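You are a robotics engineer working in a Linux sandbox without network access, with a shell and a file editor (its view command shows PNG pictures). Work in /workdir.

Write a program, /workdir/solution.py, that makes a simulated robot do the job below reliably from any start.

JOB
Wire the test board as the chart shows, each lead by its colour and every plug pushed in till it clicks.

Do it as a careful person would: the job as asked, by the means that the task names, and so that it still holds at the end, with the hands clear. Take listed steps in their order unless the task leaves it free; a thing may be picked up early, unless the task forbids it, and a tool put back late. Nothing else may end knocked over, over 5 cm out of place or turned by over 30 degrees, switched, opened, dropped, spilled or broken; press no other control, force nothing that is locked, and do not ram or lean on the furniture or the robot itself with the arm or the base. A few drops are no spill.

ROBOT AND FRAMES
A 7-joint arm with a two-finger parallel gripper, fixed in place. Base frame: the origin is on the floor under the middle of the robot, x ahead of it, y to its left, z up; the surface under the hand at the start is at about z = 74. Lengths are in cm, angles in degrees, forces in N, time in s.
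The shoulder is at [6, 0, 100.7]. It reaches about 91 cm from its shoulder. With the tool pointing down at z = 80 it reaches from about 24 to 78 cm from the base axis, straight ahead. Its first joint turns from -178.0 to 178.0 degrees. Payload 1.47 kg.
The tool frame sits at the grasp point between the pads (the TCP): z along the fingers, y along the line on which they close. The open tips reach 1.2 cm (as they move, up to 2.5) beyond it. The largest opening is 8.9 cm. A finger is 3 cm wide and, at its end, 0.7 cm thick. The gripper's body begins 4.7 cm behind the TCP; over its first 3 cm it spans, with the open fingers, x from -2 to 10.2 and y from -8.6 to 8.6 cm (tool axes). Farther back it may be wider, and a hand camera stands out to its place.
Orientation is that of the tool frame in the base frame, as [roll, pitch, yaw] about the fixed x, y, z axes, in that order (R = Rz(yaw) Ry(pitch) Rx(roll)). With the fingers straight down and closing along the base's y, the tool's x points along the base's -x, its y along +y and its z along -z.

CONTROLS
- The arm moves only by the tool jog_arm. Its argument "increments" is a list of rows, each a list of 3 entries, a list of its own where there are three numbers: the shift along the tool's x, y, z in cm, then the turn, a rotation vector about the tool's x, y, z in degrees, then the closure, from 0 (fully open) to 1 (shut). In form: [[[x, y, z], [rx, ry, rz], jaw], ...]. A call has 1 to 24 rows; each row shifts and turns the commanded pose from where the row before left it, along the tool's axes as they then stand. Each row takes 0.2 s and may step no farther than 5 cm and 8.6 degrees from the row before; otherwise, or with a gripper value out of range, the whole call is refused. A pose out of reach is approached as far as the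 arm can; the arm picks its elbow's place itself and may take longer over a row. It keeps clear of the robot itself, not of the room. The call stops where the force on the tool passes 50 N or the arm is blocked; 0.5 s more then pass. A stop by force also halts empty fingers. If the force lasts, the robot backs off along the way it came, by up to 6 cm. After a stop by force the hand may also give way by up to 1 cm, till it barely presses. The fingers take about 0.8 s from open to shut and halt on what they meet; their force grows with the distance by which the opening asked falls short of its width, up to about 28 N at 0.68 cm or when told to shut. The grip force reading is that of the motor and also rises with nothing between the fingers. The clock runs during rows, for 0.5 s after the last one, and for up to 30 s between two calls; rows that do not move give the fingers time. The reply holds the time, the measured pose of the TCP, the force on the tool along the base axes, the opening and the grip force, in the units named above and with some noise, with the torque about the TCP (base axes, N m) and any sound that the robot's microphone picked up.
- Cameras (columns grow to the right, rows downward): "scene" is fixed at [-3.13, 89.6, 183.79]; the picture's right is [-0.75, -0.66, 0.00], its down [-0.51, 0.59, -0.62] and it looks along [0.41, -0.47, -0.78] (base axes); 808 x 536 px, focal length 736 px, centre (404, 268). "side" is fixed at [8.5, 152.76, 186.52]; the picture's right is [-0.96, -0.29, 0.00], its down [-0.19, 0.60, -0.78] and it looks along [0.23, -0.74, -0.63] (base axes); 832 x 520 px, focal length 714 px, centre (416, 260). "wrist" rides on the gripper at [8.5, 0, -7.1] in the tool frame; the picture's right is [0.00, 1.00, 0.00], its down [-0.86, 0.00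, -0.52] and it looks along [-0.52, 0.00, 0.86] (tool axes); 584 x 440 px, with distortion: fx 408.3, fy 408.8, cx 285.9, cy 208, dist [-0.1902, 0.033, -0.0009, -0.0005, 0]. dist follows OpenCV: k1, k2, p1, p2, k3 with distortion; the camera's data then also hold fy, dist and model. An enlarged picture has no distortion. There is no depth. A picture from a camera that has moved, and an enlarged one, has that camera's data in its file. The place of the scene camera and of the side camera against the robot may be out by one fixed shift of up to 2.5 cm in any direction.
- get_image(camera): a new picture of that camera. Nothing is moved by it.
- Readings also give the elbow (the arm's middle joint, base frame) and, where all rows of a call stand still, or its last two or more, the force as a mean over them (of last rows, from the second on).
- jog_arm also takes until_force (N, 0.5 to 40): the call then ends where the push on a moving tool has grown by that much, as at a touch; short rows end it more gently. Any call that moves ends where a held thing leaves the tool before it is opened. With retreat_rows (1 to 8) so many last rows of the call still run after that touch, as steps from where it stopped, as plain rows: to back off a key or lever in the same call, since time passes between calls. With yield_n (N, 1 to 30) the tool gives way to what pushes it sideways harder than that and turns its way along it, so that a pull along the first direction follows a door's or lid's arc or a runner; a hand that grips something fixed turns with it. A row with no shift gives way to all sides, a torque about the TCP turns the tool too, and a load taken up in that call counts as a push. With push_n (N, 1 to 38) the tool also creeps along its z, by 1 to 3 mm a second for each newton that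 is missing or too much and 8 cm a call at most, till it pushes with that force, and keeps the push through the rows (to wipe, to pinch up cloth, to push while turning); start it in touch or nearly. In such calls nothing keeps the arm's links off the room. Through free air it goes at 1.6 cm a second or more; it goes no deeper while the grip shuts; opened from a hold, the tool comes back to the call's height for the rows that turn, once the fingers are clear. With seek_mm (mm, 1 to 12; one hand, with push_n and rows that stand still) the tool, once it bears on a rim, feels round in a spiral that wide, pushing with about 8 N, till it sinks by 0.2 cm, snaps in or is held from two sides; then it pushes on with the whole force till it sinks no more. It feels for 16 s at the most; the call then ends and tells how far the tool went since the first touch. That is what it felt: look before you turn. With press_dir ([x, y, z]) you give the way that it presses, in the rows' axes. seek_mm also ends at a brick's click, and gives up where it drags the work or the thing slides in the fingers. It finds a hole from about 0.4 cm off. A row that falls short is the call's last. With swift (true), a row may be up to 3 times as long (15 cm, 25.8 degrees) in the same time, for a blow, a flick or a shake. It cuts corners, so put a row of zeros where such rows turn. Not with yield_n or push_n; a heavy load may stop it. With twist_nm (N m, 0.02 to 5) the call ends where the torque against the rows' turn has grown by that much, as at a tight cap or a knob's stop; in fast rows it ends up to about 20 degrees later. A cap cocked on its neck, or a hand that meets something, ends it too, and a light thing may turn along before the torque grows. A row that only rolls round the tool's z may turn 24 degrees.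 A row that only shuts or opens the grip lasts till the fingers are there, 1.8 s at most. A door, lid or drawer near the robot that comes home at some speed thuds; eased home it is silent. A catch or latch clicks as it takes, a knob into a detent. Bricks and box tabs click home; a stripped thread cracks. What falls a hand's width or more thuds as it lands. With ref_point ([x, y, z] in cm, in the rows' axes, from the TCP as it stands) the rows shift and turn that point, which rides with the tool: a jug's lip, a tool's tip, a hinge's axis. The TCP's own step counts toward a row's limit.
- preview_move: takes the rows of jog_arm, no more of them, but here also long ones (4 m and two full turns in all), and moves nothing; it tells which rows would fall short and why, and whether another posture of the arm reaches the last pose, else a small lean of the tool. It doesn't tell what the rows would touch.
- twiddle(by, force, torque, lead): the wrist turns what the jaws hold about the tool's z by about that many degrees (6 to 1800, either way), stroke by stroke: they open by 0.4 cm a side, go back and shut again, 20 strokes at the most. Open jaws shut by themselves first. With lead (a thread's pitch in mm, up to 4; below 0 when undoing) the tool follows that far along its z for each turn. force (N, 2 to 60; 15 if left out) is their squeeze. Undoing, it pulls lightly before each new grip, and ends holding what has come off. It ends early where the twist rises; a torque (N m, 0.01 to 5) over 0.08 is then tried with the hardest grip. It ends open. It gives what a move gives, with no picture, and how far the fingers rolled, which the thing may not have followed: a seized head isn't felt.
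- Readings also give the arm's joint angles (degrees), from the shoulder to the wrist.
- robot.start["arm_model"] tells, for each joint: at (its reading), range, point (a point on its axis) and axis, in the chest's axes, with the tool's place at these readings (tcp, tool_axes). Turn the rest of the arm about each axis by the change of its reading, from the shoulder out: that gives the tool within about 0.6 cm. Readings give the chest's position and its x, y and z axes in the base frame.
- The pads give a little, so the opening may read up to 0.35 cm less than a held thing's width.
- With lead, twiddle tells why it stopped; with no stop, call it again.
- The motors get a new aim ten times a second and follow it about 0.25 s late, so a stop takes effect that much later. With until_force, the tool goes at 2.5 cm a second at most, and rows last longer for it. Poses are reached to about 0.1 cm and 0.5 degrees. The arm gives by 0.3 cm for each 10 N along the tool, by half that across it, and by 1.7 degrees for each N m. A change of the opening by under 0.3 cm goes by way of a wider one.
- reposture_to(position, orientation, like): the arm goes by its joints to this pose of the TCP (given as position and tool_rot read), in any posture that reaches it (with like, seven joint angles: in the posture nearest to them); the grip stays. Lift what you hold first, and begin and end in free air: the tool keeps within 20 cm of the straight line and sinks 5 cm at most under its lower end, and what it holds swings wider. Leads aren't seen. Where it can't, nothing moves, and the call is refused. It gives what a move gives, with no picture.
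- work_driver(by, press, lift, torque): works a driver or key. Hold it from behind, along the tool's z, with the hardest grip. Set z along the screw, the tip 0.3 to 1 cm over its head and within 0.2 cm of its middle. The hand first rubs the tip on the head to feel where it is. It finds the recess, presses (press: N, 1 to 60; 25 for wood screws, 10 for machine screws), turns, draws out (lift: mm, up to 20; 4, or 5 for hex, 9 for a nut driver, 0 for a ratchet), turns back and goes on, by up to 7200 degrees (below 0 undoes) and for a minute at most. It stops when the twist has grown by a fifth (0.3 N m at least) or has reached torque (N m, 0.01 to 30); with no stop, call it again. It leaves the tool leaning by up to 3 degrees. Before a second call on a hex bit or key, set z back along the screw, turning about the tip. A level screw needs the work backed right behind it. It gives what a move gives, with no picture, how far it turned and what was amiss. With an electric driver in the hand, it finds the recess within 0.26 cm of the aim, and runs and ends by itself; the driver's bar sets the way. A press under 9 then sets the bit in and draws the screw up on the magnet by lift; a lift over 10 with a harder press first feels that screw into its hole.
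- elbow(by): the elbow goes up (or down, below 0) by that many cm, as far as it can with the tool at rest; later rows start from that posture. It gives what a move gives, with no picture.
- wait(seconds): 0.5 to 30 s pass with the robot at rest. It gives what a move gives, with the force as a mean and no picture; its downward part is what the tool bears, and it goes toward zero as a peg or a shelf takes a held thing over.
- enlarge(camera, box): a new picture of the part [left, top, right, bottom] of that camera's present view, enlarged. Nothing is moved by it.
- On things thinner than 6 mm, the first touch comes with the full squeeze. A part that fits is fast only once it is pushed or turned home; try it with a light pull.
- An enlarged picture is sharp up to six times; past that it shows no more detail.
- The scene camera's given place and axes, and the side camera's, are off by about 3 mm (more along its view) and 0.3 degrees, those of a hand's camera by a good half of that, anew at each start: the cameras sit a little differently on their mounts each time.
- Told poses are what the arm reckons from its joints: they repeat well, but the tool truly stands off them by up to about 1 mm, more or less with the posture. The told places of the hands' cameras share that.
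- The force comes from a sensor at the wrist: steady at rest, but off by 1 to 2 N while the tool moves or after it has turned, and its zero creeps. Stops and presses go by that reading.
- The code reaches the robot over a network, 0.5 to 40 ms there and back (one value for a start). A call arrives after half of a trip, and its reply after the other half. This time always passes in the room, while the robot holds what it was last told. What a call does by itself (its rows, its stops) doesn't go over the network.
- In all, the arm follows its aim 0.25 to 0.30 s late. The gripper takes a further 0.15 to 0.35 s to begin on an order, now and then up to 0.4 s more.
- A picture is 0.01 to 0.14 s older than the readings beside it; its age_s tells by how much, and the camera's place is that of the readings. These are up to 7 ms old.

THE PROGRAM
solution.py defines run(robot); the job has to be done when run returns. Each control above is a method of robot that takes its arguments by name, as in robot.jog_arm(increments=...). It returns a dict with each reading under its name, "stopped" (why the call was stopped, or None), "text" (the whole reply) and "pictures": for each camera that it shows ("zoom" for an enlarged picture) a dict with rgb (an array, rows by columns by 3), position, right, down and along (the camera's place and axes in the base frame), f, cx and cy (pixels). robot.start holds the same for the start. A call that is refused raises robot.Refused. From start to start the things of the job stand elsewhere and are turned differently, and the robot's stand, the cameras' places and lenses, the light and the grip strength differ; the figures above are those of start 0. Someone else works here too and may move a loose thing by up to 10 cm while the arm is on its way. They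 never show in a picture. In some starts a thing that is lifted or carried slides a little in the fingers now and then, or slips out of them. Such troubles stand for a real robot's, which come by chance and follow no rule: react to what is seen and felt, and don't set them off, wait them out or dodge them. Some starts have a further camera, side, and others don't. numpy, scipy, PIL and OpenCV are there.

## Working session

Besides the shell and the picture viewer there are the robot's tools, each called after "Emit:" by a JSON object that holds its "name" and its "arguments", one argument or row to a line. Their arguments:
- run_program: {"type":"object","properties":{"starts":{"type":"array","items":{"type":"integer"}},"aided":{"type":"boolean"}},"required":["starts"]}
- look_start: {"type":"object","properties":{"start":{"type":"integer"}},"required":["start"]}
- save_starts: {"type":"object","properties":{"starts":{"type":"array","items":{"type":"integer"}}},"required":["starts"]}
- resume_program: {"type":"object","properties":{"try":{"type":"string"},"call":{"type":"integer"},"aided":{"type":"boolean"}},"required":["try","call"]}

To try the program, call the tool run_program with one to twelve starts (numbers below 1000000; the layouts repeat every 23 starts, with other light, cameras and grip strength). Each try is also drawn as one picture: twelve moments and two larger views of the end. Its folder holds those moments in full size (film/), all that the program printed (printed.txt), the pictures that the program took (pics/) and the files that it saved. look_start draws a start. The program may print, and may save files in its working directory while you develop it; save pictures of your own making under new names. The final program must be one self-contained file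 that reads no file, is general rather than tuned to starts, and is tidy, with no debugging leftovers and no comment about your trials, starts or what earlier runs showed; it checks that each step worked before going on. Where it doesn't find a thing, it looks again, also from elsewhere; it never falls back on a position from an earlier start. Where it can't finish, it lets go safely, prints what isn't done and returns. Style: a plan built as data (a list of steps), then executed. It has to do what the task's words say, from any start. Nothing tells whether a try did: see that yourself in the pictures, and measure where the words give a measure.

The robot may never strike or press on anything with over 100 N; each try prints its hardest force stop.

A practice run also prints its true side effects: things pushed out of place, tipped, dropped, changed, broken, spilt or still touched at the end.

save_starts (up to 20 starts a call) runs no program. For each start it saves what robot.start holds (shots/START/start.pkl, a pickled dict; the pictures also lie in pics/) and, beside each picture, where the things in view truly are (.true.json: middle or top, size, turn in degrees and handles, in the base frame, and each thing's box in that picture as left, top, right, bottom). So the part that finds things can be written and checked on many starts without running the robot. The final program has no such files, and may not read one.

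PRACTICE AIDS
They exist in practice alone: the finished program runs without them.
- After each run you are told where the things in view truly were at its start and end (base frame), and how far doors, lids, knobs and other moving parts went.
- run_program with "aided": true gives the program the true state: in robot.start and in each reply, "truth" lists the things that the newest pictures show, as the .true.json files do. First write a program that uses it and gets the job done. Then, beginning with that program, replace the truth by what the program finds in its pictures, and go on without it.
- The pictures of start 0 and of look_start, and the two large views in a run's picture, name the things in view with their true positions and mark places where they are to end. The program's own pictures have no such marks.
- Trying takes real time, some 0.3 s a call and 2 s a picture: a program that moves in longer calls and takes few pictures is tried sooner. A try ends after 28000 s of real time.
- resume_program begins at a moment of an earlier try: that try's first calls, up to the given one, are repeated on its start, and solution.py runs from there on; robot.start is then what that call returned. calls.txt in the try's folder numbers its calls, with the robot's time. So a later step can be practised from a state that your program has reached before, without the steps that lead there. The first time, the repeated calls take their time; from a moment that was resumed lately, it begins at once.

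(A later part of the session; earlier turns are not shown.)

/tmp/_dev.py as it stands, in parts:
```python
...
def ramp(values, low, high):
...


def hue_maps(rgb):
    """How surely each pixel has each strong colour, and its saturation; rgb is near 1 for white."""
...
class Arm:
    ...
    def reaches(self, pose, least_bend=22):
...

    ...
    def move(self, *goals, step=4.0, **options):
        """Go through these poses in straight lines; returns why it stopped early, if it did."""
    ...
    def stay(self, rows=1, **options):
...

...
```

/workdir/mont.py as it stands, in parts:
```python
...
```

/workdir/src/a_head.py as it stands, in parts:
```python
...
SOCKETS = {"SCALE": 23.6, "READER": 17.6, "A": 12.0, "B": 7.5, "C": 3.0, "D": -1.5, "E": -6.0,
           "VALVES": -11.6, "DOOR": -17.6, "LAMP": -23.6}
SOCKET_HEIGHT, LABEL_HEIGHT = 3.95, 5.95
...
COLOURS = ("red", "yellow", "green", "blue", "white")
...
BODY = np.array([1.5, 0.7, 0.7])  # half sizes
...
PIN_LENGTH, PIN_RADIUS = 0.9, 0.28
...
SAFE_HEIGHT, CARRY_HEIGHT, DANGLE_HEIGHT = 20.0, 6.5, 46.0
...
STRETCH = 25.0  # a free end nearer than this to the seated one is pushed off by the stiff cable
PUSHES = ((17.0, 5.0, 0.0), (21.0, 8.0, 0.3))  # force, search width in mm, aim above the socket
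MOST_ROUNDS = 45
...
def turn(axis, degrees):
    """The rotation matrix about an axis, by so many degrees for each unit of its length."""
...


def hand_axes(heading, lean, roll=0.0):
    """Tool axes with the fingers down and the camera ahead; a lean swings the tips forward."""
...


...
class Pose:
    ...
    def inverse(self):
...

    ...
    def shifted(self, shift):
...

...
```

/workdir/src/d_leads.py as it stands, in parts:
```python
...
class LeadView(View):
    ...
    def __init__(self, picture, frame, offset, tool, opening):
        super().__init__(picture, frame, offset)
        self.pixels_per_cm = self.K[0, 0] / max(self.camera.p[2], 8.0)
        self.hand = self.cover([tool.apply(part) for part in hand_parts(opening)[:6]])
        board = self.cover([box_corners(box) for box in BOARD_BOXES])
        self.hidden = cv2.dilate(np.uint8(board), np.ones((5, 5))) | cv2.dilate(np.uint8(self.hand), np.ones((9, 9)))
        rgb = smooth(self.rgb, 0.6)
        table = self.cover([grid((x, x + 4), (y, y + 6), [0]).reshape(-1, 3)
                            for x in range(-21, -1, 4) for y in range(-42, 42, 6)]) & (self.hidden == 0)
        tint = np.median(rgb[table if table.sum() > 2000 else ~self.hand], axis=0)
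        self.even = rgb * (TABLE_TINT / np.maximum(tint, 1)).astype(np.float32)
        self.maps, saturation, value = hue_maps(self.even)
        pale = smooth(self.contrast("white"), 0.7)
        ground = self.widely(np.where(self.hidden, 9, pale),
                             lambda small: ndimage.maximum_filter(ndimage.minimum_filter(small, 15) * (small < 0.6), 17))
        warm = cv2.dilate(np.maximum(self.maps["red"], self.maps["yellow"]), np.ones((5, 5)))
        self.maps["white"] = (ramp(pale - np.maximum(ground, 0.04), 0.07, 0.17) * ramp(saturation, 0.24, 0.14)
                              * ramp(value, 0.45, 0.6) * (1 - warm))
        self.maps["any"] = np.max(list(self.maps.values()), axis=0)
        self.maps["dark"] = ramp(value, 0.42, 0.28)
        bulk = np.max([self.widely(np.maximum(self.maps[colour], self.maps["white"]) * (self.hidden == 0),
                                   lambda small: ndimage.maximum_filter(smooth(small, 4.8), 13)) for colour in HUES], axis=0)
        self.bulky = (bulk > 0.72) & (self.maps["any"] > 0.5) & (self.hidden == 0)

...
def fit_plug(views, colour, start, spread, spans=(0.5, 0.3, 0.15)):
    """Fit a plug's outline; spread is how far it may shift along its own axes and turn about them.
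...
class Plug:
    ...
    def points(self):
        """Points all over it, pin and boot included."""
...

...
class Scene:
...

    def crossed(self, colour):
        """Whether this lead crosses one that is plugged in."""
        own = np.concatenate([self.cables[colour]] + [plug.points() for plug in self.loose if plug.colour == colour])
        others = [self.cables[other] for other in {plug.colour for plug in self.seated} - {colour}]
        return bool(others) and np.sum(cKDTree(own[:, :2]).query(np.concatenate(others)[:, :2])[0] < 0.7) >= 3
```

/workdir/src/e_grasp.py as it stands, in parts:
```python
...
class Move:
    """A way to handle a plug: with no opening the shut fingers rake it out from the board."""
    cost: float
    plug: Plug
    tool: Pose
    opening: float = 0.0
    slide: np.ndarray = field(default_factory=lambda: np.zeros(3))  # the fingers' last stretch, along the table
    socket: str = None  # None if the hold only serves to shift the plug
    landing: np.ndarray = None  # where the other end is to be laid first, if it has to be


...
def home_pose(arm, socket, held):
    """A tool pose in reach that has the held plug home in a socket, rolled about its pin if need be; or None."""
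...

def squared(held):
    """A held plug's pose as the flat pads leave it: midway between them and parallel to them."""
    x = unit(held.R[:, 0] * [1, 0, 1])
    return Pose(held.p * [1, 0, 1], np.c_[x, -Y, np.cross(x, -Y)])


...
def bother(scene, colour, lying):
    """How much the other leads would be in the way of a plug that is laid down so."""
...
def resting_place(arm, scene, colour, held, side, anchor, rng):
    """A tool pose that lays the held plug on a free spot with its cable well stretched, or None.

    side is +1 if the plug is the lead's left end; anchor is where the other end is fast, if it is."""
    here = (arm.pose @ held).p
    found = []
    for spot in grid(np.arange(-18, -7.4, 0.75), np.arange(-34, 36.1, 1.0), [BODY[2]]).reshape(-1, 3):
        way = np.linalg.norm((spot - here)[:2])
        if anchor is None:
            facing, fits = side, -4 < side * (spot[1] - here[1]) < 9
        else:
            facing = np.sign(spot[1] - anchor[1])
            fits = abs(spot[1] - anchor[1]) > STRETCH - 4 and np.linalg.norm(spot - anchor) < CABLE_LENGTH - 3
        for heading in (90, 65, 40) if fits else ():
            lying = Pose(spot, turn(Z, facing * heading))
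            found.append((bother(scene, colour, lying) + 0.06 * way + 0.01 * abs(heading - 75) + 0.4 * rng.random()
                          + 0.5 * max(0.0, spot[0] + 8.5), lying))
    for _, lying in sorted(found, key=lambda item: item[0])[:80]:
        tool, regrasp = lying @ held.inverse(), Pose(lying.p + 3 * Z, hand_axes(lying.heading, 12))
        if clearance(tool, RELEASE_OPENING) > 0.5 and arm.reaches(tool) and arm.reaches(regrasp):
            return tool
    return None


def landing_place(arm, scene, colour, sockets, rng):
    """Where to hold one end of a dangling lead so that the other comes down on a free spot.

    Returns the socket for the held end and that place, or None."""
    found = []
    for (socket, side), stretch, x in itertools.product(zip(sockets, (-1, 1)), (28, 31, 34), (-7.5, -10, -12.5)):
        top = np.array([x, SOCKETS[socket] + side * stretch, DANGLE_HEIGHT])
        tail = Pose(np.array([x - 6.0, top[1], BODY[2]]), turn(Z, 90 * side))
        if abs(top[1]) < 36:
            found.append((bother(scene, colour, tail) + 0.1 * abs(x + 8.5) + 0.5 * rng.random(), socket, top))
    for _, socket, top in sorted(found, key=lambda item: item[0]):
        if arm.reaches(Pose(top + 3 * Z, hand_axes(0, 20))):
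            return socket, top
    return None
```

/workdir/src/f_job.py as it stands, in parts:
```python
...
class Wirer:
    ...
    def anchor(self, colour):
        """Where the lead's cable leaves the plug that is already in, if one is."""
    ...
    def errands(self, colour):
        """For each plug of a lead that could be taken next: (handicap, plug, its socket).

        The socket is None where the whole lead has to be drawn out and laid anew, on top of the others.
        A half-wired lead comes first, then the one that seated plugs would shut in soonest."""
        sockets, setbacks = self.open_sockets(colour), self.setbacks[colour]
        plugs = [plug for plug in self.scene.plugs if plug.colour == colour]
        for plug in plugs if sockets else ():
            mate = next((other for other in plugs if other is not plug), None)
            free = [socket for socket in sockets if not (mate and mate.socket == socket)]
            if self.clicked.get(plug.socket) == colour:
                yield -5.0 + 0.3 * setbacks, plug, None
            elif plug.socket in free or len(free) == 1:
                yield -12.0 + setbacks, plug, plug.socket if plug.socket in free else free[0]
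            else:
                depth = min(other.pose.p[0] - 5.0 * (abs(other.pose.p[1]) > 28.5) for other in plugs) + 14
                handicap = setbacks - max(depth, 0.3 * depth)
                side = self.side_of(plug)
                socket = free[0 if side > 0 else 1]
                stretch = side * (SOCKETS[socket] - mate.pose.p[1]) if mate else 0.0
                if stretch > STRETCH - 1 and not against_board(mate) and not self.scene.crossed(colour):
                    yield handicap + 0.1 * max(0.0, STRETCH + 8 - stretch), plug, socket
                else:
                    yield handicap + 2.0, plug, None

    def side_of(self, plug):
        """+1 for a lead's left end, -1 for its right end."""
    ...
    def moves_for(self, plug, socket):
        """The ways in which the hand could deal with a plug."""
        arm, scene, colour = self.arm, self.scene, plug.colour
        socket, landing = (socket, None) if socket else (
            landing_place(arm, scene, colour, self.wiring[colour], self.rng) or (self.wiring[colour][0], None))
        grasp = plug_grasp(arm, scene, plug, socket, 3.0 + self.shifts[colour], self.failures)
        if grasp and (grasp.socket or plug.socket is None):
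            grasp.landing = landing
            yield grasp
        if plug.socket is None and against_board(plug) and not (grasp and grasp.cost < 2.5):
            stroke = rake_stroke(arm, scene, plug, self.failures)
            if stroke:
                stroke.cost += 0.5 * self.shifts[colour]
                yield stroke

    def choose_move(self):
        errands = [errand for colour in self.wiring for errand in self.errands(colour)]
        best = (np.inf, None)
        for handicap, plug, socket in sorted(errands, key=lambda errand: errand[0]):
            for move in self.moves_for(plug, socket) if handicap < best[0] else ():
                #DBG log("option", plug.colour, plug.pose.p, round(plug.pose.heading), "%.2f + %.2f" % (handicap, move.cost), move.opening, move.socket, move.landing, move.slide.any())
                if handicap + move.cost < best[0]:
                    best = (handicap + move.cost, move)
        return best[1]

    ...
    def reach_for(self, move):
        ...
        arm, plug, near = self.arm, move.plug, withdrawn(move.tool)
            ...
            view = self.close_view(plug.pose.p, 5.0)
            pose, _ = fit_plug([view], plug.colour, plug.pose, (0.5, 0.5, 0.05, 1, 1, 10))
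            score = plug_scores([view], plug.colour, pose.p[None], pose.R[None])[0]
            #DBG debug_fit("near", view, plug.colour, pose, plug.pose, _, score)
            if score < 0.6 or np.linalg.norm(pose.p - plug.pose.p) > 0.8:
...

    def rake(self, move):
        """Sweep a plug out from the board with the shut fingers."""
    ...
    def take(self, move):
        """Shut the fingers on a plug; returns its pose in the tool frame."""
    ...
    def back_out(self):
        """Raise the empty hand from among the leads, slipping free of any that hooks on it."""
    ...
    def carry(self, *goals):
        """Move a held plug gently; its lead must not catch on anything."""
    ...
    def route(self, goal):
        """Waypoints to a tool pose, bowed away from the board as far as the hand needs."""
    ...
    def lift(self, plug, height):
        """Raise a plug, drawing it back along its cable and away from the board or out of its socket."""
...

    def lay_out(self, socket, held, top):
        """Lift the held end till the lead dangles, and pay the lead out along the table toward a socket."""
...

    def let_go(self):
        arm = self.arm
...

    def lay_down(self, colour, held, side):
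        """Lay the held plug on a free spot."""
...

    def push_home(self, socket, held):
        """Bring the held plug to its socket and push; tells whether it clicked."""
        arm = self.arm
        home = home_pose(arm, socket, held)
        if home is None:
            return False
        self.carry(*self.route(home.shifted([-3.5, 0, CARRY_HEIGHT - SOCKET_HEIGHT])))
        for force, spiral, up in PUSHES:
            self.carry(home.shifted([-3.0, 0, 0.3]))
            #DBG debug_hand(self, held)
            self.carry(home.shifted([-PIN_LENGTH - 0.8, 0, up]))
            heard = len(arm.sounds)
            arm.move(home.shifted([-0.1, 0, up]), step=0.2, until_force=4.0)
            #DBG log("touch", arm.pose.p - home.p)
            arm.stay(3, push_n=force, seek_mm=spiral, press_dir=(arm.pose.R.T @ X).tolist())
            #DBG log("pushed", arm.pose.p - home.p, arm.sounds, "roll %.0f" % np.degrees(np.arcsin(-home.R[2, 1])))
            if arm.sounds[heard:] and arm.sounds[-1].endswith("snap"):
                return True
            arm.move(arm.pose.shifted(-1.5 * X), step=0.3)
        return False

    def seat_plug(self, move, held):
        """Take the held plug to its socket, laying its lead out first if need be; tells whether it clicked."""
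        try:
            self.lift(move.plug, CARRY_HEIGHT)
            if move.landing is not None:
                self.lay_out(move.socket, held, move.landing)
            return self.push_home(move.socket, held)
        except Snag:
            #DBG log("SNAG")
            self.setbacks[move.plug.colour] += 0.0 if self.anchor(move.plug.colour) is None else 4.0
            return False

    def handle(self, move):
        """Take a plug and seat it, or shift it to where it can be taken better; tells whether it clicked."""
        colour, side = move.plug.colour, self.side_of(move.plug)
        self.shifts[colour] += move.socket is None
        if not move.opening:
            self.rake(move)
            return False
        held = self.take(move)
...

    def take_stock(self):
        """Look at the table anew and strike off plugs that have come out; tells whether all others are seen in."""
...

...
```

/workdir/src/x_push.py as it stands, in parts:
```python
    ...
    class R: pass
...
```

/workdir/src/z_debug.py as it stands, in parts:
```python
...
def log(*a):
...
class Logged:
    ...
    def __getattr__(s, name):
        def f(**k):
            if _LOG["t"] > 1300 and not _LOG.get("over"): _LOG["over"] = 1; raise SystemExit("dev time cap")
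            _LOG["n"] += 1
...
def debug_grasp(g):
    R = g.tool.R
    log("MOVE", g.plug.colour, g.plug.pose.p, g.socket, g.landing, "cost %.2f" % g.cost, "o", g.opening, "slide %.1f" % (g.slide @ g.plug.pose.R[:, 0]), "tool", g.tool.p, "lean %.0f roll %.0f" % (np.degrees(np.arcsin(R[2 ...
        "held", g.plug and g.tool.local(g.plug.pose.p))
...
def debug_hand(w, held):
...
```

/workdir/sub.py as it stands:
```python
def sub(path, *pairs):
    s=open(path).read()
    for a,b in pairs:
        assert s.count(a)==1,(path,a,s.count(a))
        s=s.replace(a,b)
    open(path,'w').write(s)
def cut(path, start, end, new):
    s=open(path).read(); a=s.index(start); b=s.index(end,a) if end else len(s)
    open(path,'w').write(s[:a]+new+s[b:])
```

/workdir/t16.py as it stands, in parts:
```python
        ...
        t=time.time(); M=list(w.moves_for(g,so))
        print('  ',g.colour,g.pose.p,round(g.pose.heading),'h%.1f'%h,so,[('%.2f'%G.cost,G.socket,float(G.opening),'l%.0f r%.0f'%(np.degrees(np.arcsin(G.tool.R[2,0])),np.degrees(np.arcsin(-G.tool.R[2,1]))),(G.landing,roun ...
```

View /workdir/v/a.png

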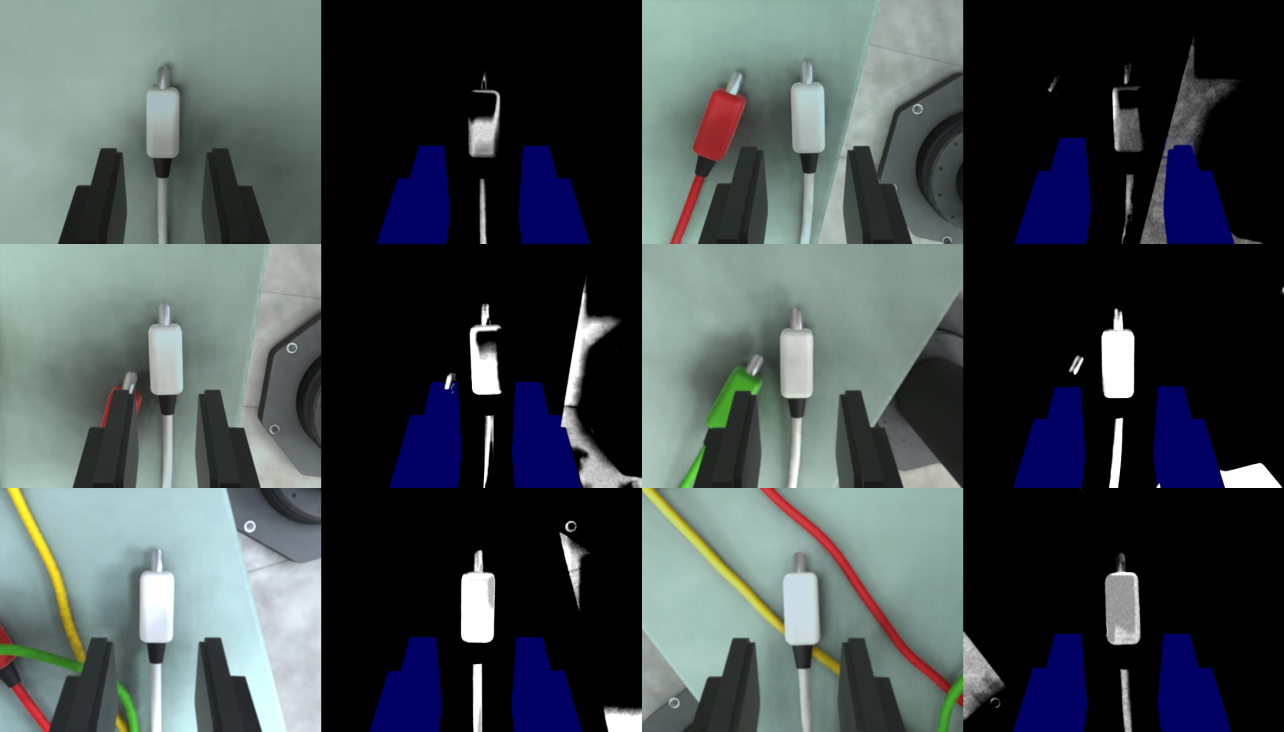

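```bash
cd /workdir; cp -r src src_v4; cat > p1.py <<'E'
from sub import *
sub('src/d_leads.py',
("""        self.maps, saturation, value = hue_maps(self.even)
        pale""","""        self.even[..., 0] += ramp(rgb[..., 0], 238, 252) * (self.even.max(axis=2) - self.even[..., 0])  # overexposed red
        self.maps, saturation, value = hue_maps(self.even)
        pale"""),
('''    def crossed(self, colour):
        """Whether this lead crosses one that is plugged in."""
        own = np.concatenate([self.cables[colour]] + [plug.points() for plug in self.loose if plug.colour == colour])
        others = [self.cables[other] for other in {plug.colour for plug in self.seated} - {colour}]
        return bool(others) and np.sum(cKDTree(own[:, :2]).query(np.concatenate(others)[:, :2])[0] < 0.7) >= 3
''','''    def crossings(self, colour):
        """The places along the board at which this lead crosses those that are plugged in."""
        own = np.concatenate([self.cables[colour]] + [plug.points() for plug in self.plugs if plug.colour == colour])
        others = np.concatenate([np.zeros((0, 3))] + [self.cables[other] for other in COLOURS if other != colour
                                                      and any(plug.colour == other for plug in self.seated)])
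        places = others[cKDTree(own[:, :2]).query(others[:, :2])[0] < 0.7, 1]
        return list(places) if len(places) >= 3 else []
'''))
sub('src/a_head.py',
("PUSHES = ((17.0, 5.0, 0.0), (21.0, 8.0, 0.3))  # force, search width in mm, aim above the socket",
 "# Tries at a socket: force, search width in mm, aim above the socket, and how far the pin is tipped up.\nPUSHES = ((17.0, 5.0, 0.0, 3.0), (19.0, 8.0, 0.15, 10.0), (21.0, 8.0, -0.2, -5.0))"))
sub('src/e_grasp.py',
("""            facing, fits = side, -4 < side * (spot[1] - here[1]) < 9
""","""            facing, fits = side, -4 < side * (spot[1] - here[1]) - max(here[0] - spot[0], 0) < 9
"""),
('''def squared(held):''','''def drooped(held, degrees):
    """A held plug's pose if it pointed lower by this much, with its pin's tip where it was."""
    tip = Pose((BODY[0] + PIN_LENGTH) * X)
    return held @ tip @ Pose(R=turn(Y, degrees)) @ tip.inverse()


def squared(held):'''))
cut('src/e_grasp.py','def landing_place',None,'''def landing_place(arm, scene, colour, sockets, rng):
    """Where to hold one end of a dangling lead so that the other comes down on a free spot.

    Returns the socket for the held end and the held plug's pose, which points the way to go; or None."""
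    found = []
    for (socket, side), stretch, x in itertools.product(zip(sockets, (-1, 1)), (27, 30, 33), (-8, -10.5, -13, -15.5)):
        top = Pose(np.array([x, SOCKETS[socket] + side * stretch, DANGLE_HEIGHT]), turn(Z, -75 * side))
        tail = Pose(np.array([x - 2.0, top.p[1], BODY[2]]), turn(Z, 90 * side))
        if abs(top.p[1]) < 33:
            found.append((bother(scene, colour, tail) + 0.1 * abs(x + 11) + 0.5 * rng.random(), socket, top))
    for _, socket, top in sorted(found, key=lambda item: item[0]):
        if arm.reaches(Pose(top.p + 3 * Z, hand_axes(top.heading, 20))):
            return socket, top
    return None
''')
sub('src/e_grasp.py',("    landing: np.ndarray = None  # where the other end is to be laid first, if it has to be","    landing: Pose = None  # where to dangle the lead, if it has to be laid anew first"))
sub('src/f_job.py',
("not self.scene.crossed(colour):","not self.scene.crossings(colour):"),
("pose, _ = fit_plug([view], plug.colour, plug.pose, (0.5, 0.5, 0.05, 1, 1, 10))","pose = fit_plug([view], plug.colour, plug.pose, (0.5, 0.5, 0.05, 1, 1, 10))[0]"),
("pose, plug.pose, _, score)","pose, plug.pose, 0, score)"),
("move.socket, move.landing, move.slide.any())","move.socket, move.landing and move.landing.p, move.slide.any())"))
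sub('src/z_debug.py',("g.socket, g.landing, \"cost","g.socket, g.landing and g.landing.p, \"cost"),('_LOG["t"] > 1300','_LOG["t"] > 1700'))
cut('src/f_job.py','    def lay_out(','    def let_go','''    def lay_out(self, move, held):
        """Draw a lead out from under the others till it dangles, and pay it out along the table toward its socket."""
        arm, top, side = self.arm, move.landing, self.side_of(move.plug)
        here = (arm.pose @ held).p
        beyond = max([side * here[1]] + [side * y + 15 for y in self.scene.crossings(move.plug.colour)])
        for reach in (min(beyond, 38), min(beyond, 30), 0):
            clear = Pose(np.array([-10.0, side * reach, 22.0]), turn(Z, 75 * side))
            raised = clear.shifted((top.p[2] - clear.p[2]) * Z)
            if all(arm.reaches(pose @ held.inverse()) for pose in (clear, raised)):
                break
        low = Pose(np.array([top.p[0], SOCKETS[move.socket], CARRY_HEIGHT + 3]), top.R)
        for pose in (Pose(np.r_[min(here[0], -9.0), here[1], here[2] + 3], (arm.pose @ held).R), clear, raised, top, low):
            self.carry(*self.route(pose @ held.inverse()))

    def bring_down(self):
        """Lower a held plug over the free strip of table, at a slant so that its lead lies down stretched.

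        Returns the side toward which it went."""
        here = self.arm.pose
        x, y, z = np.clip(here.p[0], -14.0, -8.0), *here.p[1:]
        side, drop = -np.copysign(1, y), max(z - 10.0, 0.0)
        for place in ((x, y, z - 0.1 * drop), (x, y + 0.75 * side * drop, z - drop)):
            self.arm.move(Pose(np.array(place), here.R), step=0.5, until_force=6.0)
        return side

''')
cut('src/f_job.py','    def push_home(','    def take_stock','''    def push_home(self, socket, held):
        """Bring the held plug to its socket and push; tells whether it clicked."""
        arm = self.arm
        for number, (force, spiral, up, tip) in enumerate(PUSHES):
            home = home_pose(arm, socket, drooped(held, tip))
            if home is None:
                continue
            if arm.pose.p[0] < home.p[0] - 4 or np.abs(arm.pose.p - home.p)[1:].max() > 2:
                self.carry(*self.route(home.shifted([-3.7, 0, CARRY_HEIGHT - SOCKET_HEIGHT])))
            self.carry(home.shifted([-3.3, 0, up + 0.1]))
            #DBG debug_hand(self, held)
            arm.move(home.shifted([-0.1, 0, up]), step=0.22, until_force=4.0)
            #DBG log("touch", arm.pose.p - home.p)
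            at_board, heard = arm.pose.p[0] > home.p[0] - PIN_LENGTH - 1.0, len(arm.sounds)
            if at_board:
                arm.stay(3, push_n=force, seek_mm=spiral, press_dir=(arm.pose.R.T @ X).tolist())
            #DBG log("pushed", number, arm.pose.p - home.p, arm.sounds, "roll %.0f" % np.degrees(np.arcsin(-home.R[2, 1])))
            if arm.sounds[heard:] and arm.sounds[-1].endswith("snap"):
                return True
            arm.move(arm.pose.shifted(-2.0 * X), step=0.3)
            if not at_board or arm.opening < 1.0:
                break
        return False

    def seat_plug(self, move, held):
        """Take the held plug to its socket, laying its lead out first if need be; tells whether it clicked."""
        try:
            self.lift(move.plug, CARRY_HEIGHT)
            if move.landing:
                self.lay_out(move, held)
            return self.push_home(move.socket, held)
        except Snag:
            #DBG log("SNAG")
            self.setbacks[move.plug.colour] += 0.0 if self.anchor(move.plug.colour) is None else 4.0
            return False

    def handle(self, move):
        """Take a plug and seat it, or shift it to where it can be taken better; tells whether it clicked."""
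        colour, side = move.plug.colour, self.side_of(move.plug)
        self.shifts[colour] += move.socket is None
        if not move.opening:
            self.rake(move)
            return False
        held = self.take(move)
        #DBG debug_hand(self, held)
        if move.socket is None or self.arm.opening > 1.5:
            overboard = move.plug.pose.p[0] < -20 and self.unseen[colour]
            self.lift(move.plug, DANGLE_HEIGHT if overboard else 3.0)
        elif self.seat_plug(move, squared(held)):
            self.clicked[move.socket] = colour
            self.let_go()
            return True
        elif move.landing:
            side = np.sign(move.landing.heading)
        if self.arm.pose.p[2] > 15:
            side = self.bring_down()
        self.lay_down(colour, held, side)
        return False

    def recover(self):
        """Set down whatever the fingers hold, let go and take the hand up."""
        arm = self.arm
        if arm.jaw == 1.0 and arm.opening > 0.2 and arm.pose.p[2] > 3.5:
            self.bring_down()
            arm.move(Pose(np.r_[arm.pose.p[:2], 2.5], arm.pose.R), step=0.4, until_force=3.0)
        if arm.opening > 0.2:
            self.let_go()
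        self.back_out()

''')
E
python3 p1.py; ./build.sh dev; python3 t22.py
```

```text
190 40.570218968186595 (443, 584, 3) 26 [1.01] [[244. 227. 214.]
 [197. 199. 182.]
 [218. 225. 204.]] [0.22 0.05 0.03]
232 40.58745244650882 (443, 584, 3) 40 [1.06] [[244. 224. 213.]
 [ 98.  92.  83.]
 [191. 198. 180.]] [ 0.21  0.04 -0.05]
327 40.71538394011964 (443, 584, 3) 48 [1.31] [[255. 235. 224.]
 [116. 119. 105.]
 [198. 205. 186.]] [0.31 0.02 0.03]
378 39.91833026832064 (443, 584, 3) 50 [1.31] [[193. 188. 187.]
 [144. 142. 143.]
 [144. 161. 151.]] [0.28 0.19 0.03]
183 41.17395960483149 (443, 584, 3) 50 [1.31] [[237. 233. 222.]
 [110. 121. 110.]
 [171. 186. 172.]] [ 0.25 -0.    0.  ]
221 40.454880802398584 (443, 584, 3) 53 [1.26] [[255. 255. 255.]
 [255. 248. 102.]
 [167. 177. 163.]] [0.45 0.34 0.04]
```

```bash
cd /workdir; cat > p2.py <<'E'
from sub import *
sub('src/f_job.py',
("""        for number, (force, spiral, up, tip) in enumerate(PUSHES):
            home = home_pose(arm, socket, drooped(held, tip))
            if home is None:
                continue
            if arm.pose.p[0] < home.p[0] - 4 or np.abs(arm.pose.p - home.p)[1:].max() > 2:
                self.carry(*self.route(home.shifted([-3.7, 0, CARRY_HEIGHT - SOCKET_HEIGHT])))
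            self.carry(home.shifted([-3.3, 0, up + 0.1]))
""","""        level = home_pose(arm, socket, held)
        if level is None:
            return False
        self.carry(*self.route(level.shifted([-3.7, 0, CARRY_HEIGHT - SOCKET_HEIGHT])))
        for force, spiral, up, tip in PUSHES:
            home = home_pose(arm, socket, drooped(held, tip)) or level
            self.carry(home.shifted([-3.3, 0, up + 0.15]))
"""),
('log("pushed", number,','log("pushed", tip,'),
("landing_place(arm, scene, colour, self.wiring[colour], self.rng)","landing_place(arm, scene, plug, self.wiring[colour], self.rng)"))
sub('src/e_grasp.py',
("def landing_place(arm, scene, colour, sockets, rng):","def landing_place(arm, scene, plug, sockets, rng):"),
("""            found.append((bother(scene, colour, tail) + 0.1 * abs(x + 11) + 0.5 * rng.random(), socket, top))
""","""            cost = bother(scene, plug.colour, tail) + 0.1 * abs(x + 11) + 0.01 * abs(top.p[1] - plug.pose.p[1])
            found.append((cost + 0.5 * rng.random(), socket, top))
"""))
sub('src/a_head.py',("((17.0, 5.0, 0.0, 3.0), (19.0, 8.0, 0.15, 10.0)","((17.0, 5.0, 0.05, 3.0), (19.0, 8.0, 0.2, 10.0)"))
E
python3 p2.py; ./build.sh dev; sed -i 's/(G.landing,round/(G.landing and G.landing.p,round/' t16.py; python3 t16.py runs/017_start3 350 281; python3 t16.py runs/017_start25 219 134 | cut -c1-200
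```

```text
350 {'SCALE': 'red', 'READER': 'blue', 'B': 'blue', 'C': 'red', 'D': 'white', 'E': 'green', 'DOOR': 'green', 'LAMP': 'white'}
   yellow [-21.91  11.92   0.7 ] 108 h4.4 None [('0.04', 'A', 2.8, 'l20 r-0', (array([-15.5, -21. ,  46. ]), np.float64(0.0)))] 0.2s
   yellow [-15.98 -28.36   0.7 ] -86 h4.4 None [('0.03', 'A', 2.8, 'l20 r0', (array([-15.5, -21. ,  46. ]), np.float64(0.0)))] 0.2s
281 {'READER': 'blue', 'B': 'blue', 'D': 'white', 'E': 'green', 'DOOR': 'green', 'LAMP': 'white'}
   red [-21.6   22.16   0.7 ] 108 h4.3 None [('0.03', 'SCALE', 2.8, 'l20 r0', (array([-10.5,  -9.4,  46. ]), np.float64(0.0)))] 0.4s
   red [-13.11 -17.84   0.7 ] -78 h4.3 None [('5.58', 'SCALE', 2.1, 'l20 r-0', (array([-10.5,  -9.4,  46. ]), np.float64(2.5)))] 0.5s
   yellow [-21.92  11.98   0.96] 106 h4.4 None [('0.15', 'A', 2.8, 'l20 r7', (array([-15.5, -21. ,  46. ]), np.float64(0.0)))] 0.2s
   yellow [-15.97 -28.36   0.7 ] -87 h4.4 None [('0.03', 'A', 2.8, 'l20 r0', (array([-15.5, -21. ,  46. ]), np.float64(0.0)))] 0.2s
219 {'SCALE': 'red', 'C': 'red'}
   blue [-2.79 16.42  0.7 ] 63 h-2.8 None [('7.09', None, 2.1, 'l3 r-19', (array([-15.5,  -9.4,  46. ]), np.float64(0.0))), ('3.99', None, 0.0, 'l0 r-25', array([-2.37, 11.62,  0.45]))] 1.8s
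   blue [ -9.24 -23.14   0.7 ] -78 h-2.8 None [('3.12', 'READER', 2.8, 'l20 r0', (array([-15.5,  -9.4,  46. ]), np.float64(0.0)))] 0.2s
   yellow [-17.82   7.76   0.68] 110 h1.1 A [('1.11', 'A', 2.8, 'l12 r-7', (None, np.float64(0.0)))] 0.2s
   yellow [ -9.17 -32.18   0.7 ] -86 h3.1 None [('0.03', 'A', 2.8, 'l20 r0', (array([-10.5, -21. ,  46. ]), np.float64(0.0)))] 0.3s
   green [-7.   17.47  0.7 ] 64 h2.8 None [('0.38', 'DOOR', 2.1, 'l20 r0', (array([-15.5,   9.4,  46. ]), np.float64(0.0)))] 0.8s
   green [-16.56 -22.07   0.7 ] -107 h2.8 None [('0.03', 'DOOR', 2.8, 'l20 r0', (array([-15.5,   9.4,  46. ]), np.float64(0.0)))] 0.7s
   white [-9.01 28.77  0.69] 87 h2.0 None [('0.03', 'D', 2.8, 'l20 r0', (array([-13. , -31.5,  46. ]), np.float64(0.0)))] 0.2s
134 {'SCALE': 'red'}
   red [-1.5  23.6   3.95] 0 h-5.0 None [('0.15', 'SCALE', 2.8, 'l20 r0', (array([-15.5,  -6.4,  46. ]), np.float64(0.0)))] 0.5s
   red [ -9.17 -10.73   0.7 ] -91 h-12.0 C [('6.49', None, 2.1, 'l3 r0', (None, np.float64(-5.5)))] 0.3s
   blue [-2.87 15.46  0.7 ] 66 h-2.8 None [('7.21', None, 2.1, 'l3 r-19', (array([-15.5,  -9.4,  46. ]), np.float64(0.0))), ('4.00', None, 0.0, 'l0 r-25', array([-2.37, 10.66,  0.45]))] 1.4s
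   blue [ -9.18 -24.29   0.7 ] -86 h-2.8 None [('1.53', 'READER', 2.8, 'l12 r0', (array([-15.5, -12.4,  46. ]), np.float64(0.0)))] 0.2s
   yellow [ -9.21 -32.18   0.69] -86 h3.0 None [('0.03', 'A', 2.8, 'l20 r0', (array([-10.5, -21. ,  46. ]), np.float64(0.0)))] 0.3s
   yellow [-17.26   7.89   0.69] 110 h1.0 A [('0.03', 'A', 2.8, 'l20 r0', (None, np.float64(0.0)))] 0.2s
   green [-7.   17.46  0.7 ] 63 h2.8 None [('0.38', 'DOOR', 2.1, 'l20 r-0', (array([-15.5,   9.4,  46. ]), np.float64(0.0)))] 0.7s
   green [-16.69 -22.19   0.88] -108 h2.8 None [('0.07', 'DOOR', 2.8, 'l20 r0', (array([-15.5,   9.4,  46. ]), np.float64(0.0)))] 1.0s
   white [-9.01 28.76  0.69] 87 h2.0 None [('0.03', 'D', 2.8, 'l20 r-0', (array([-13. , -31.5,  46. ]), np.float64(0.0)))] 0.2s
   white [-11.1  -12.22   0.69] -90 h2.0 None [('4.96', 'D', 2.1, 'l12 r0', (array([-15.5, -31.5,  46. ]), np.float64(-4.0)))] 0.4s
```

Emit:
{"name": "run_program", "arguments": {
  "starts": [3,28,12,13,14,16,18,19],
  "aided": true
}}

```text
start 3: the program ran to its end; ended at 974 s after 392 calls; force stops 0; side effects: none; picture: runs/019_start3/film.png
truly, at the start (base frame, cm): yellow lead middle [43.0, 16.2, 74.3]; yellow plug middle [38.7, 36.2, 74.7], turned -100.0 degrees; yellow plug middle [45.4, -4.1, 74.7], turned 71.0 degrees; white lead middle [44.1, 28.9, 74.4]; white plug middle [45.4, 49.3, 74.7], turned 99.0 degrees; white plug middle [40.4, 8.9, 74.8], turned -108.0 degrees; red lead middle [43.2, 27.9, 74.5]; red plug middle [40.1, 47.9, 74.7], turned -55.0 degrees; red plug middle [48.3, 8.1, 74.7], turned -53.0 degrees; green lead middle [54.4, 32.8, 74.3]; green plug middle [56.7, 53.1, 74.7], turned -95.0 degrees; green plug middle [52.1, 12.4, 74.7], turned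 -103.0 degrees; blue lead middle [56.8, 24.7, 74.3]; blue plug middle [57.6, 45.2, 74.7], turned -109.0 degrees; blue plug middle [56.0, 4.3, 74.7], turned -83.0 degrees; test board middle [65.4, 25.8, 81.5], turned -90.0 degrees
truly, at the end (base frame, cm): yellow lead middle [50.7, 26.2, 76.7]; yellow plug middle [59.8, 14.2, 78.0], turned 25.0 degrees; yellow plug middle [60.0, 37.8, 78.0], turned -112.0 degrees; white lead middle [50.3, 13.3, 76.4]; white plug middle [59.7, 2.2, 78.0], turned 55.0 degrees; white plug middle [59.9, 24.3, 78.0], turned 155.0 degrees; red lead middle [50.4, 39.3, 76.2]; red plug middle [60.1, 49.4, 78.0], turned -73.0 degrees; red plug middle [60.0, 28.8, 78.0], turned 96.0 degrees; green lead middle [49.3, 13.7, 75.8]; green plug middle [59.9, 19.8, 78.0], turned -73.0 degrees; green plug middle [59.8, 8.2, 78.0], turned 174.0 degrees; blue lead middle [49.5, 38.1, 75.7]; blue plug middle [60.1, 43.5, 78.0], turned 61.0 degrees; blue plug middle [60.0, 33.3, 78.0], turned 141.0 degrees; pan buffer middle [53.7, 72.5, 75.5], turned 180.0 degrees
The board is wired as the chart shows.

start 28: the program ran to its end; ended at 922 s after 378 calls; force stops 0; side effects: none; picture: runs/019_start28/film.png
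truly, at the start (base frame, cm): yellow lead middle [40.2, 13.4, 74.3]; yellow plug middle [39.1, 33.9, 74.7], turned -93.0 degrees; yellow plug middle [41.2, -7.0, 74.7], turned -76.0 degrees; white lead middle [43.8, 21.5, 74.3]; white plug middle [44.9, 41.9, 74.7], turned -91.0 degrees; white plug middle [42.8, 1.1, 74.7], turned -99.0 degrees; red lead middle [50.3, 27.9, 74.3]; red plug middle [50.9, 48.4, 74.7], turned -92.0 degrees; red plug middle [49.6, 7.5, 74.7], turned -97.0 degrees; green lead middle [53.1, 14.7, 74.3]; green plug middle [53.7, 35.1, 74.7], turned -90.0 degrees; green plug middle [52.5, -5.8, 74.7], turned -98.0 degrees; blue lead middle [56.8, 14.5, 74.3]; blue plug middle [56.8, 35.0, 74.7], turned -105.0 degrees; blue plug middle [56.8, -6.0, 74.7], turned -82.0 degrees
truly, at the end (base frame, cm): yellow lead middle [49.5, 16.6, 76.5]; yellow plug middle [58.8, 28.3, 78.0], turned -65.0 degrees; yellow plug middle [58.8, 4.7, 78.0], turned 96.0 degrees; white lead middle [49.2, 4.0, 76.6]; white plug middle [58.8, 14.8, 78.0], turned 27.0 degrees; white plug middle [58.8, -7.3, 78.0], turned -63.0 degrees; red lead middle [49.1, 29.6, 76.2]; red plug middle [58.8, 39.9, 78.0], turned -74.0 degrees; red plug middle [58.8, 19.3, 78.0], turned 92.0 degrees; green lead middle [48.3, 4.9, 75.9]; green plug middle [58.8, 10.3, 78.0], turned -46.0 degrees; green plug middle [58.8, -1.3, 78.0], turned 164.0 degrees; blue lead middle [48.3, 28.6, 75.7]; blue plug middle [58.8, 34.0, 78.0], turned -71.0 degrees; blue plug middle [58.8, 23.8, 78.0], turned 93.0 degrees; pan buffer middle [53.7, 62.5, 75.5], turned 180.0 degrees
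The board is wired as the chart shows.

start 12: the program ran to its end; ended at 876 s after 384 calls; force stops 0; side effects: none; picture: runs/019_start12/film.png
truly, at the start (base frame, cm): yellow lead middle [39.8, 28.5, 74.3]; yellow plug middle [40.8, 49.0, 74.7], turned -98.0 degrees; yellow plug middle [38.9, 8.1, 74.7], turned -81.0 degrees; white lead middle [45.0, 34.0, 74.3]; white plug middle [44.8, 54.4, 74.7], turned -88.0 degrees; white plug middle [45.1, 13.5, 74.7], turned -96.0 degrees; red lead middle [50.0, 25.8, 74.3]; red plug middle [49.3, 46.3, 74.7], turned -95.0 degrees; red plug middle [51.0, 5.4, 74.7], turned -94.0 degrees; green lead middle [52.0, 36.6, 74.3]; green plug middle [52.6, 57.1, 74.7], turned 57.0 degrees; green plug middle [52.4, 16.2, 74.7], turned 166.0 degrees; blue lead middle [55.6, 24.9, 74.3]; blue plug middle [56.3, 45.4, 74.7], turned -108.0 degrees; blue plug middle [54.9, 4.5, 74.7], turned -82.0 degrees; cool pack middle [60.2, -13.5, 74.8], turned -90.0 degrees
truly, at the end (base frame, cm): yellow lead middle [49.8, 34.3, 76.6]; yellow plug middle [59.4, 45.7, 78.0], turned 89.0 degrees; yellow plug middle [58.8, 22.1, 78.0], turned 96.0 degrees; white lead middle [49.2, 21.4, 76.7]; white plug middle [59.0, 32.2, 78.0], turned -121.0 degrees; white plug middle [58.5, 10.1, 78.0], turned 79.0 degrees; red lead middle [49.8, 46.9, 76.1]; red plug middle [59.1, 36.7, 78.1], turned -180.0 degrees; red plug middle [59.7, 57.3, 78.0], turned -92.0 degrees; green lead middle [48.3, 22.2, 75.9]; green plug middle [58.9, 27.7, 78.0], turned -36.0 degrees; green plug middle [58.6, 16.1, 78.0], turned 102.0 degrees; blue lead middle [49.7, 42.8, 76.1]; blue plug middle [59.1, 41.2, 77.9], turned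 9.0 degrees; blue plug middle [59.6, 51.3, 78.0], turned 98.0 degrees; pan buffer middle [53.7, 77.5, 75.5], turned 180.0 degrees
The board is wired as the chart shows.

start 13: the program ran to its end; ended at 936 s after 417 calls; force stops 0; side effects: none; picture: runs/019_start13/film.png
truly, at the start (base frame, cm): yellow lead middle [46.1, 18.4, 74.3]; yellow plug middle [46.8, 38.9, 74.7], turned -62.0 degrees; yellow plug middle [45.4, -2.0, 74.7], turned -80.0 degrees; white lead middle [52.3, 26.6, 74.3]; white plug middle [54.1, 47.0, 74.7], turned 93.0 degrees; white plug middle [50.5, 6.2, 74.7], turned -178.0 degrees; red lead middle [55.8, 10.9, 74.5]; red plug middle [44.9, 28.0, 74.9], turned 25.0 degrees; red plug middle [62.7, -8.2, 74.7], turned -157.0 degrees; green lead middle [57.2, 27.7, 74.4]; green plug middle [57.8, 48.1, 74.7], turned -19.0 degrees; green plug middle [54.4, 7.5, 74.8], turned -104.0 degrees; blue lead middle [61.8, 22.4, 74.3]; blue plug middle [62.1, 42.9, 74.7], turned -107.0 degrees; blue plug middle [61.5, 1.9, 74.7], turned -61.0 degrees; cool pack middle [65.2, -23.5, 74.8], turned -90.0 degrees
truly, at the end (base frame, cm): yellow lead middle [56.3, 20.8, 76.4]; yellow plug middle [64.5, 34.6, 78.0], turned 61.0 degrees; yellow plug middle [64.9, 11.1, 78.0], turned 115.0 degrees; white lead middle [55.6, 9.7, 76.5]; white plug middle [64.7, 21.2, 78.0], turned -115.0 degrees; white plug middle [65.1, -0.9, 78.0], turned -35.0 degrees; red lead middle [54.8, 35.3, 76.4]; red plug middle [64.7, 25.7, 78.0], turned 91.0 degrees; red plug middle [64.3, 46.3, 78.1], turned 91.0 degrees; green lead middle [57.7, 15.7, 76.4]; green plug middle [64.8, 16.7, 78.0], turned 104.0 degrees; green plug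 middle [65.0, 5.1, 78.0], turned -90.0 degrees; blue lead middle [54.6, 32.3, 75.9]; blue plug middle [64.6, 30.2, 78.0], turned -65.0 degrees; blue plug middle [64.5, 40.3, 78.0], turned -171.0 degrees; cool pack middle [65.2, -23.5, 74.8], turned -90.0 degrees
Starting over with the red lead: the fingers shut to 1.96 cm on the red plug
The board is wired as the chart shows.

start 14: the program ran to its end; ended at 1041 s after 426 calls; force stops 0; side effects: none; picture: runs/019_start14/film.png
truly, at the start (base frame, cm): yellow lead middle [43.1, 8.7, 74.3]; yellow plug middle [42.9, 29.2, 74.7], turned -95.0 degrees; yellow plug middle [43.4, -11.7, 74.7], turned -18.0 degrees; white lead middle [44.5, 23.1, 74.4]; white plug middle [46.0, 43.5, 74.7], turned -6.0 degrees; white plug middle [41.0, 3.0, 74.7], turned -110.0 degrees; red lead middle [54.8, 5.8, 74.4]; red plug middle [49.9, 25.6, 74.7], turned -112.0 degrees; red plug middle [59.4, -14.2, 74.7], turned -15.0 degrees; green lead middle [53.1, 16.6, 74.3]; green plug middle [52.7, 36.9, 74.7], turned -106.0 degrees; green plug middle [51.9, -3.7, 74.7], turned -121.0 degrees; blue lead middle [56.0, 17.8, 74.4]; blue plug middle [56.3, 38.3, 74.7], turned -68.0 degrees; blue plug middle [54.6, -2.6, 74.8], turned -97.0 degrees; test board middle [64.2, 18.0, 81.5], turned -90.0 degrees
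truly, at the end (base frame, cm): yellow lead middle [49.5, 18.0, 76.5]; yellow plug middle [58.9, 6.4, 78.0], turned 63.0 degrees; yellow plug middle [58.7, 30.0, 78.0], turned 87.0 degrees; white lead middle [49.3, 5.5, 76.4]; white plug middle [58.9, -5.6, 78.0], turned 143.0 degrees; white plug middle [58.8, 16.5, 78.0], turned 71.0 degrees; red lead middle [49.1, 30.7, 76.3]; red plug middle [58.8, 21.0, 78.0], turned -127.0 degrees; red plug middle [58.7, 41.6, 78.0], turned 110.0 degrees; green lead middle [48.9, 7.4, 75.8]; green plug middle [58.8, 12.1, 77.9], turned -9.0 degrees; green plug middle [58.9, 0.4, 78.0], turned 101.0 degrees; blue lead middle [48.5, 29.1, 75.8]; blue plug middle [58.7, 35.6, 78.0], turned -83.0 degrees; blue plug middle [58.7, 25.5, 78.0], turned -111.0 degrees; cool pack middle [60.2, -28.5, 74.8], turned -90.0 degrees
The board is wired as the chart shows.

start 16: the program ran to its end; ended at 1021 s after 434 calls; force stops 0; side effects: none; picture: runs/019_start16/film.png
truly, at the start (base frame, cm): yellow lead middle [44.3, -18.8, 74.3]; yellow plug middle [59.1, -4.6, 74.7], turned -142.0 degrees; yellow plug middle [29.6, -33.0, 74.7], turned -125.0 degrees; white lead middle [53.9, -17.9, 74.3]; white plug middle [69.0, -4.1, 74.7], turned -136.0 degrees; white plug middle [38.8, -31.7, 74.7], turned -144.0 degrees; red lead middle [46.7, -28.6, 74.3]; red plug middle [62.0, -15.0, 74.7], turned -139.0 degrees; red plug middle [31.3, -42.2, 74.7], turned -143.0 degrees; green lead middle [58.3, -24.5, 74.3]; green plug middle [73.9, -11.3, 74.7], turned -138.0 degrees; green plug middle [42.6, -37.7, 74.7], turned -146.0 degrees; blue lead middle [51.2, -38.0, 74.3]; blue plug middle [64.8,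 -22.6, 74.7], turned -148.0 degrees; blue plug middle [37.8, -53.4, 74.7], turned -122.0 degrees; cool pack middle [26.0, -66.3, 74.8], turned -135.0 degrees
truly, at the end (base frame, cm): yellow lead middle [54.1, -23.1, 76.0]; yellow plug middle [68.8, -21.2, 78.0], turned -118.0 degrees; yellow plug middle [52.2, -37.9, 78.0], turned -166.0 degrees; white lead middle [44.7, -31.9, 76.3]; white plug middle [43.7, -46.4, 78.0], turned -79.0 degrees; white plug middle [59.3, -30.8, 78.0], turned -138.0 degrees; red lead middle [62.9, -13.4, 76.3]; red plug middle [62.5, -27.6, 78.0], turned -146.0 degrees; red plug middle [77.0, -13.0, 78.0], turned 67.0 degrees; green lead middle [47.0, -32.5, 76.0]; green plug middle [48.0, -42.2, 78.0], turned 52.0 degrees; green plug middle [56.1, -34.0, 78.0], turned -147.0 degrees; blue lead middle [60.5, -14.8, 75.8]; blue plug middle [65.6, -24.4, 77.9], turned 46.0 degrees; blue plug middle [72.8, -17.2, 78.0], turned 52.0 degrees; cool pack middle [26.0, -66.3, 74.8], turned -135.0 degrees
The board is wired as the chart shows.

start 18: the program ran to its end; ended at 1098 s after 408 calls; force stops 0; side effects: none; picture: runs/019_start18/film.png
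truly, at the start (base frame, cm): yellow lead middle [40.0, 11.3, 74.3]; yellow plug middle [40.6, 31.7, 74.7], turned -98.0 degrees; yellow plug middle [39.3, -9.2, 74.7], turned -81.0 degrees; white lead middle [45.1, 22.5, 74.3]; white plug middle [45.2, 43.0, 74.7], turned -88.0 degrees; white plug middle [44.9, 2.1, 74.7], turned -96.0 degrees; red lead middle [48.7, 28.8, 74.3]; red plug middle [49.3, 49.3, 74.7], turned -92.0 degrees; red plug middle [48.1, 8.4, 74.7], turned -97.0 degrees; green lead middle [55.1, 26.5, 74.3]; green plug middle [57.1, 46.9, 74.7], turned -81.0 degrees; green plug middle [53.1, 6.1, 74.7], turned -151.0 degrees; blue lead middle [57.4, 18.6, 74.3]; blue plug middle [57.7, 39.1, 74.7], turned 166.0 degrees; blue plug middle [57.8, -1.9, 74.7], turned 41.0 degrees
truly, at the end (base frame, cm): yellow lead middle [49.7, 20.2, 77.0]; yellow plug middle [59.0, 32.0, 78.0], turned 35.0 degrees; yellow plug middle [59.0, 8.4, 78.0], turned -168.0 degrees; white lead middle [49.4, 7.3, 76.7]; white plug middle [59.0, 18.5, 78.0], turned -89.0 degrees; white plug middle [59.0, -3.6, 78.0], turned 95.0 degrees; red lead middle [49.6, 34.3, 76.2]; red plug middle [58.9, 43.6, 78.0], turned -129.0 degrees; red plug middle [59.0, 23.0, 78.0], turned 109.0 degrees; green lead middle [48.4, 8.2, 76.0]; green plug middle [58.9, 14.0, 77.9], turned 5.0 degrees; green plug middle [59.0, 2.4, 77.9], turned -129.0 degrees; blue lead middle [48.5, 31.6, 75.9]; blue plug middle [58.9, 27.5, 78.0], turned -3.0 degrees; blue plug middle [59.0, 37.6, 78.0], turned 101.0 degrees; pan buffer middle [53.7, 67.5, 75.5], turned 180.0 degrees
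The board is wired as the chart shows.

start 19: the program ran to its end; ended at 886 s after 370 calls; force stops 0; side effects: none; picture: runs/019_start19/film.png
truly, at the start (base frame, cm): yellow lead middle [38.9, -18.1, 74.3]; yellow plug middle [54.4, -4.8, 74.7], turned -145.0 degrees; yellow plug middle [23.4, -31.5, 74.7], turned -128.0 degrees; white lead middle [47.8, -15.2, 74.3]; white plug middle [62.1, -0.5, 74.7], turned -132.0 degrees; white plug middle [33.5, -29.9, 74.7], turned -140.0 degrees; red lead middle [39.0, -30.5, 74.3]; red plug middle [54.3, -16.9, 74.7], turned -139.0 degrees; red plug middle [23.7, -44.1, 74.7], turned -143.0 degrees; green lead middle [53.7, -18.8, 74.3]; green plug middle [67.9, -4.0, 74.7], turned -132.0 degrees; green plug middle [39.6, -33.7, 74.7], turned -140.0 degrees; blue lead middle [56.1, -23.6, 74.3]; blue plug middle [70.1, -8.5, 74.7], turned -149.0 degrees; blue plug middle [42.2, -38.6, 74.7], turned -124.0 degrees; pan buffer middle [82.2, 6.2, 75.5], turned 135.0 degrees
truly, at the end (base frame, cm): yellow lead middle [48.1, -21.7, 76.7]; yellow plug middle [63.0, -20.3, 78.0], turned -100.0 degrees; yellow plug middle [45.9, -36.6, 78.0], turned 60.0 degrees; white lead middle [38.7, -30.3, 76.4]; white plug middle [53.2, -29.6, 78.0], turned 21.0 degrees; white plug middle [37.2, -44.9, 78.0], turned -145.0 degrees; red lead middle [57.1, -12.3, 76.2]; red plug middle [56.4, -26.5, 78.0], turned 42.0 degrees; red plug middle [71.4, -12.3, 77.9], turned 107.0 degrees; green lead middle [38.7, -29.0, 75.9]; green plug middle [50.0, -32.7, 78.0], turned -113.0 degrees; green plug middle [41.6, -40.7, 78.0], turned 160.0 degrees; blue lead middle [55.9, -12.4, 75.8]; blue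 plug middle [67.1, -16.4, 78.0], turned -116.0 degrees; blue plug middle [59.6, -23.4, 77.9], turned -135.0 degrees; cool pack middle [22.4, -62.7, 74.8], turned -135.0 degrees
The board is wired as the chart shows.
```

```bash
cd /workdir; for r in runs/019_*; do echo "== $r: moves $(grep -c ' MOVE ' $r/log.txt) dangles $(grep ' MOVE ' $r/log.txt | grep -c '46\. *\]') pushes $(grep -c ' pushed' $r/log.txt) snaps $(grep ' pushed' $r/log.txt | grep -c snap) pops $(grep '  \. ' $r/log.txt | grep -c ' pop') thuds $(grep '  \. ' $r/log.txt | grep -c thud)"; grep -E 'TROUBLE|SNAG|REFUSED' $r/log.txt | cut -c1-140; grep ' pushed' $r/log.txt | grep -v snap | cut -c1-120; done; python3 mont.py v/a.png 2 0.9 $(for r in runs/019_*; do ls $r/scene_*.jpg | tail -1; done)
```

```text
== runs/019_start12: moves 11 dangles 4 pushes 11 snaps 10 pops 0 thuds 0
160 t365 SNAG
237 t559 pushed 3.0 [-0.03  0.04  0.77] [] roll -0
== runs/019_start13: moves 12 dangles 4 pushes 10 snaps 10 pops 0 thuds 0
323 t736 TROUBLE the fingers shut to 1.96 cm on the red plug
== runs/019_start14: moves 12 dangles 5 pushes 10 snaps 10 pops 0 thuds 0
== runs/019_start16: moves 12 dangles 4 pushes 13 snaps 11 pops 1 thuds 0
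308 t731 pushed 3.0 [-0.15 -0.07 -0.32] [] roll -0
313 t755 pushed 10.0 [-0.22 -0.09 -0.38] [] roll -0
== runs/019_start18: moves 11 dangles 4 pushes 16 snaps 10 pops 0 thuds 0
48 t162 pushed 3.0 [-0.43 -0.11 -0.2 ] [] roll -0
53 t186 pushed 10.0 [-0.49  0.05 -0.1 ] [] roll 14
220 t637 pushed 3.0 [-0.36 -0.21 -0.07] [] roll -0
225 t661 pushed 10.0 [-0.51 -0.09 -0.06] [] roll -0
298 t856 pushed 3.0 [-0.52 -0.03 -0.13] [] roll -0
303 t880 pushed 10.0 [-0.64 -0.08 -0.14] [] roll -0
== runs/019_start19: moves 11 dangles 3 pushes 10 snaps 10 pops 0 thuds 0
== runs/019_start28: moves 11 dangles 3 pushes 11 snaps 10 pops 0 thuds 0
228 t586 pushed 3.0 [0.18 0.02 0.57] [] roll -0
== runs/019_start3: moves 11 dangles 4 pushes 10 snaps 10 pops 0 thuds 0
```

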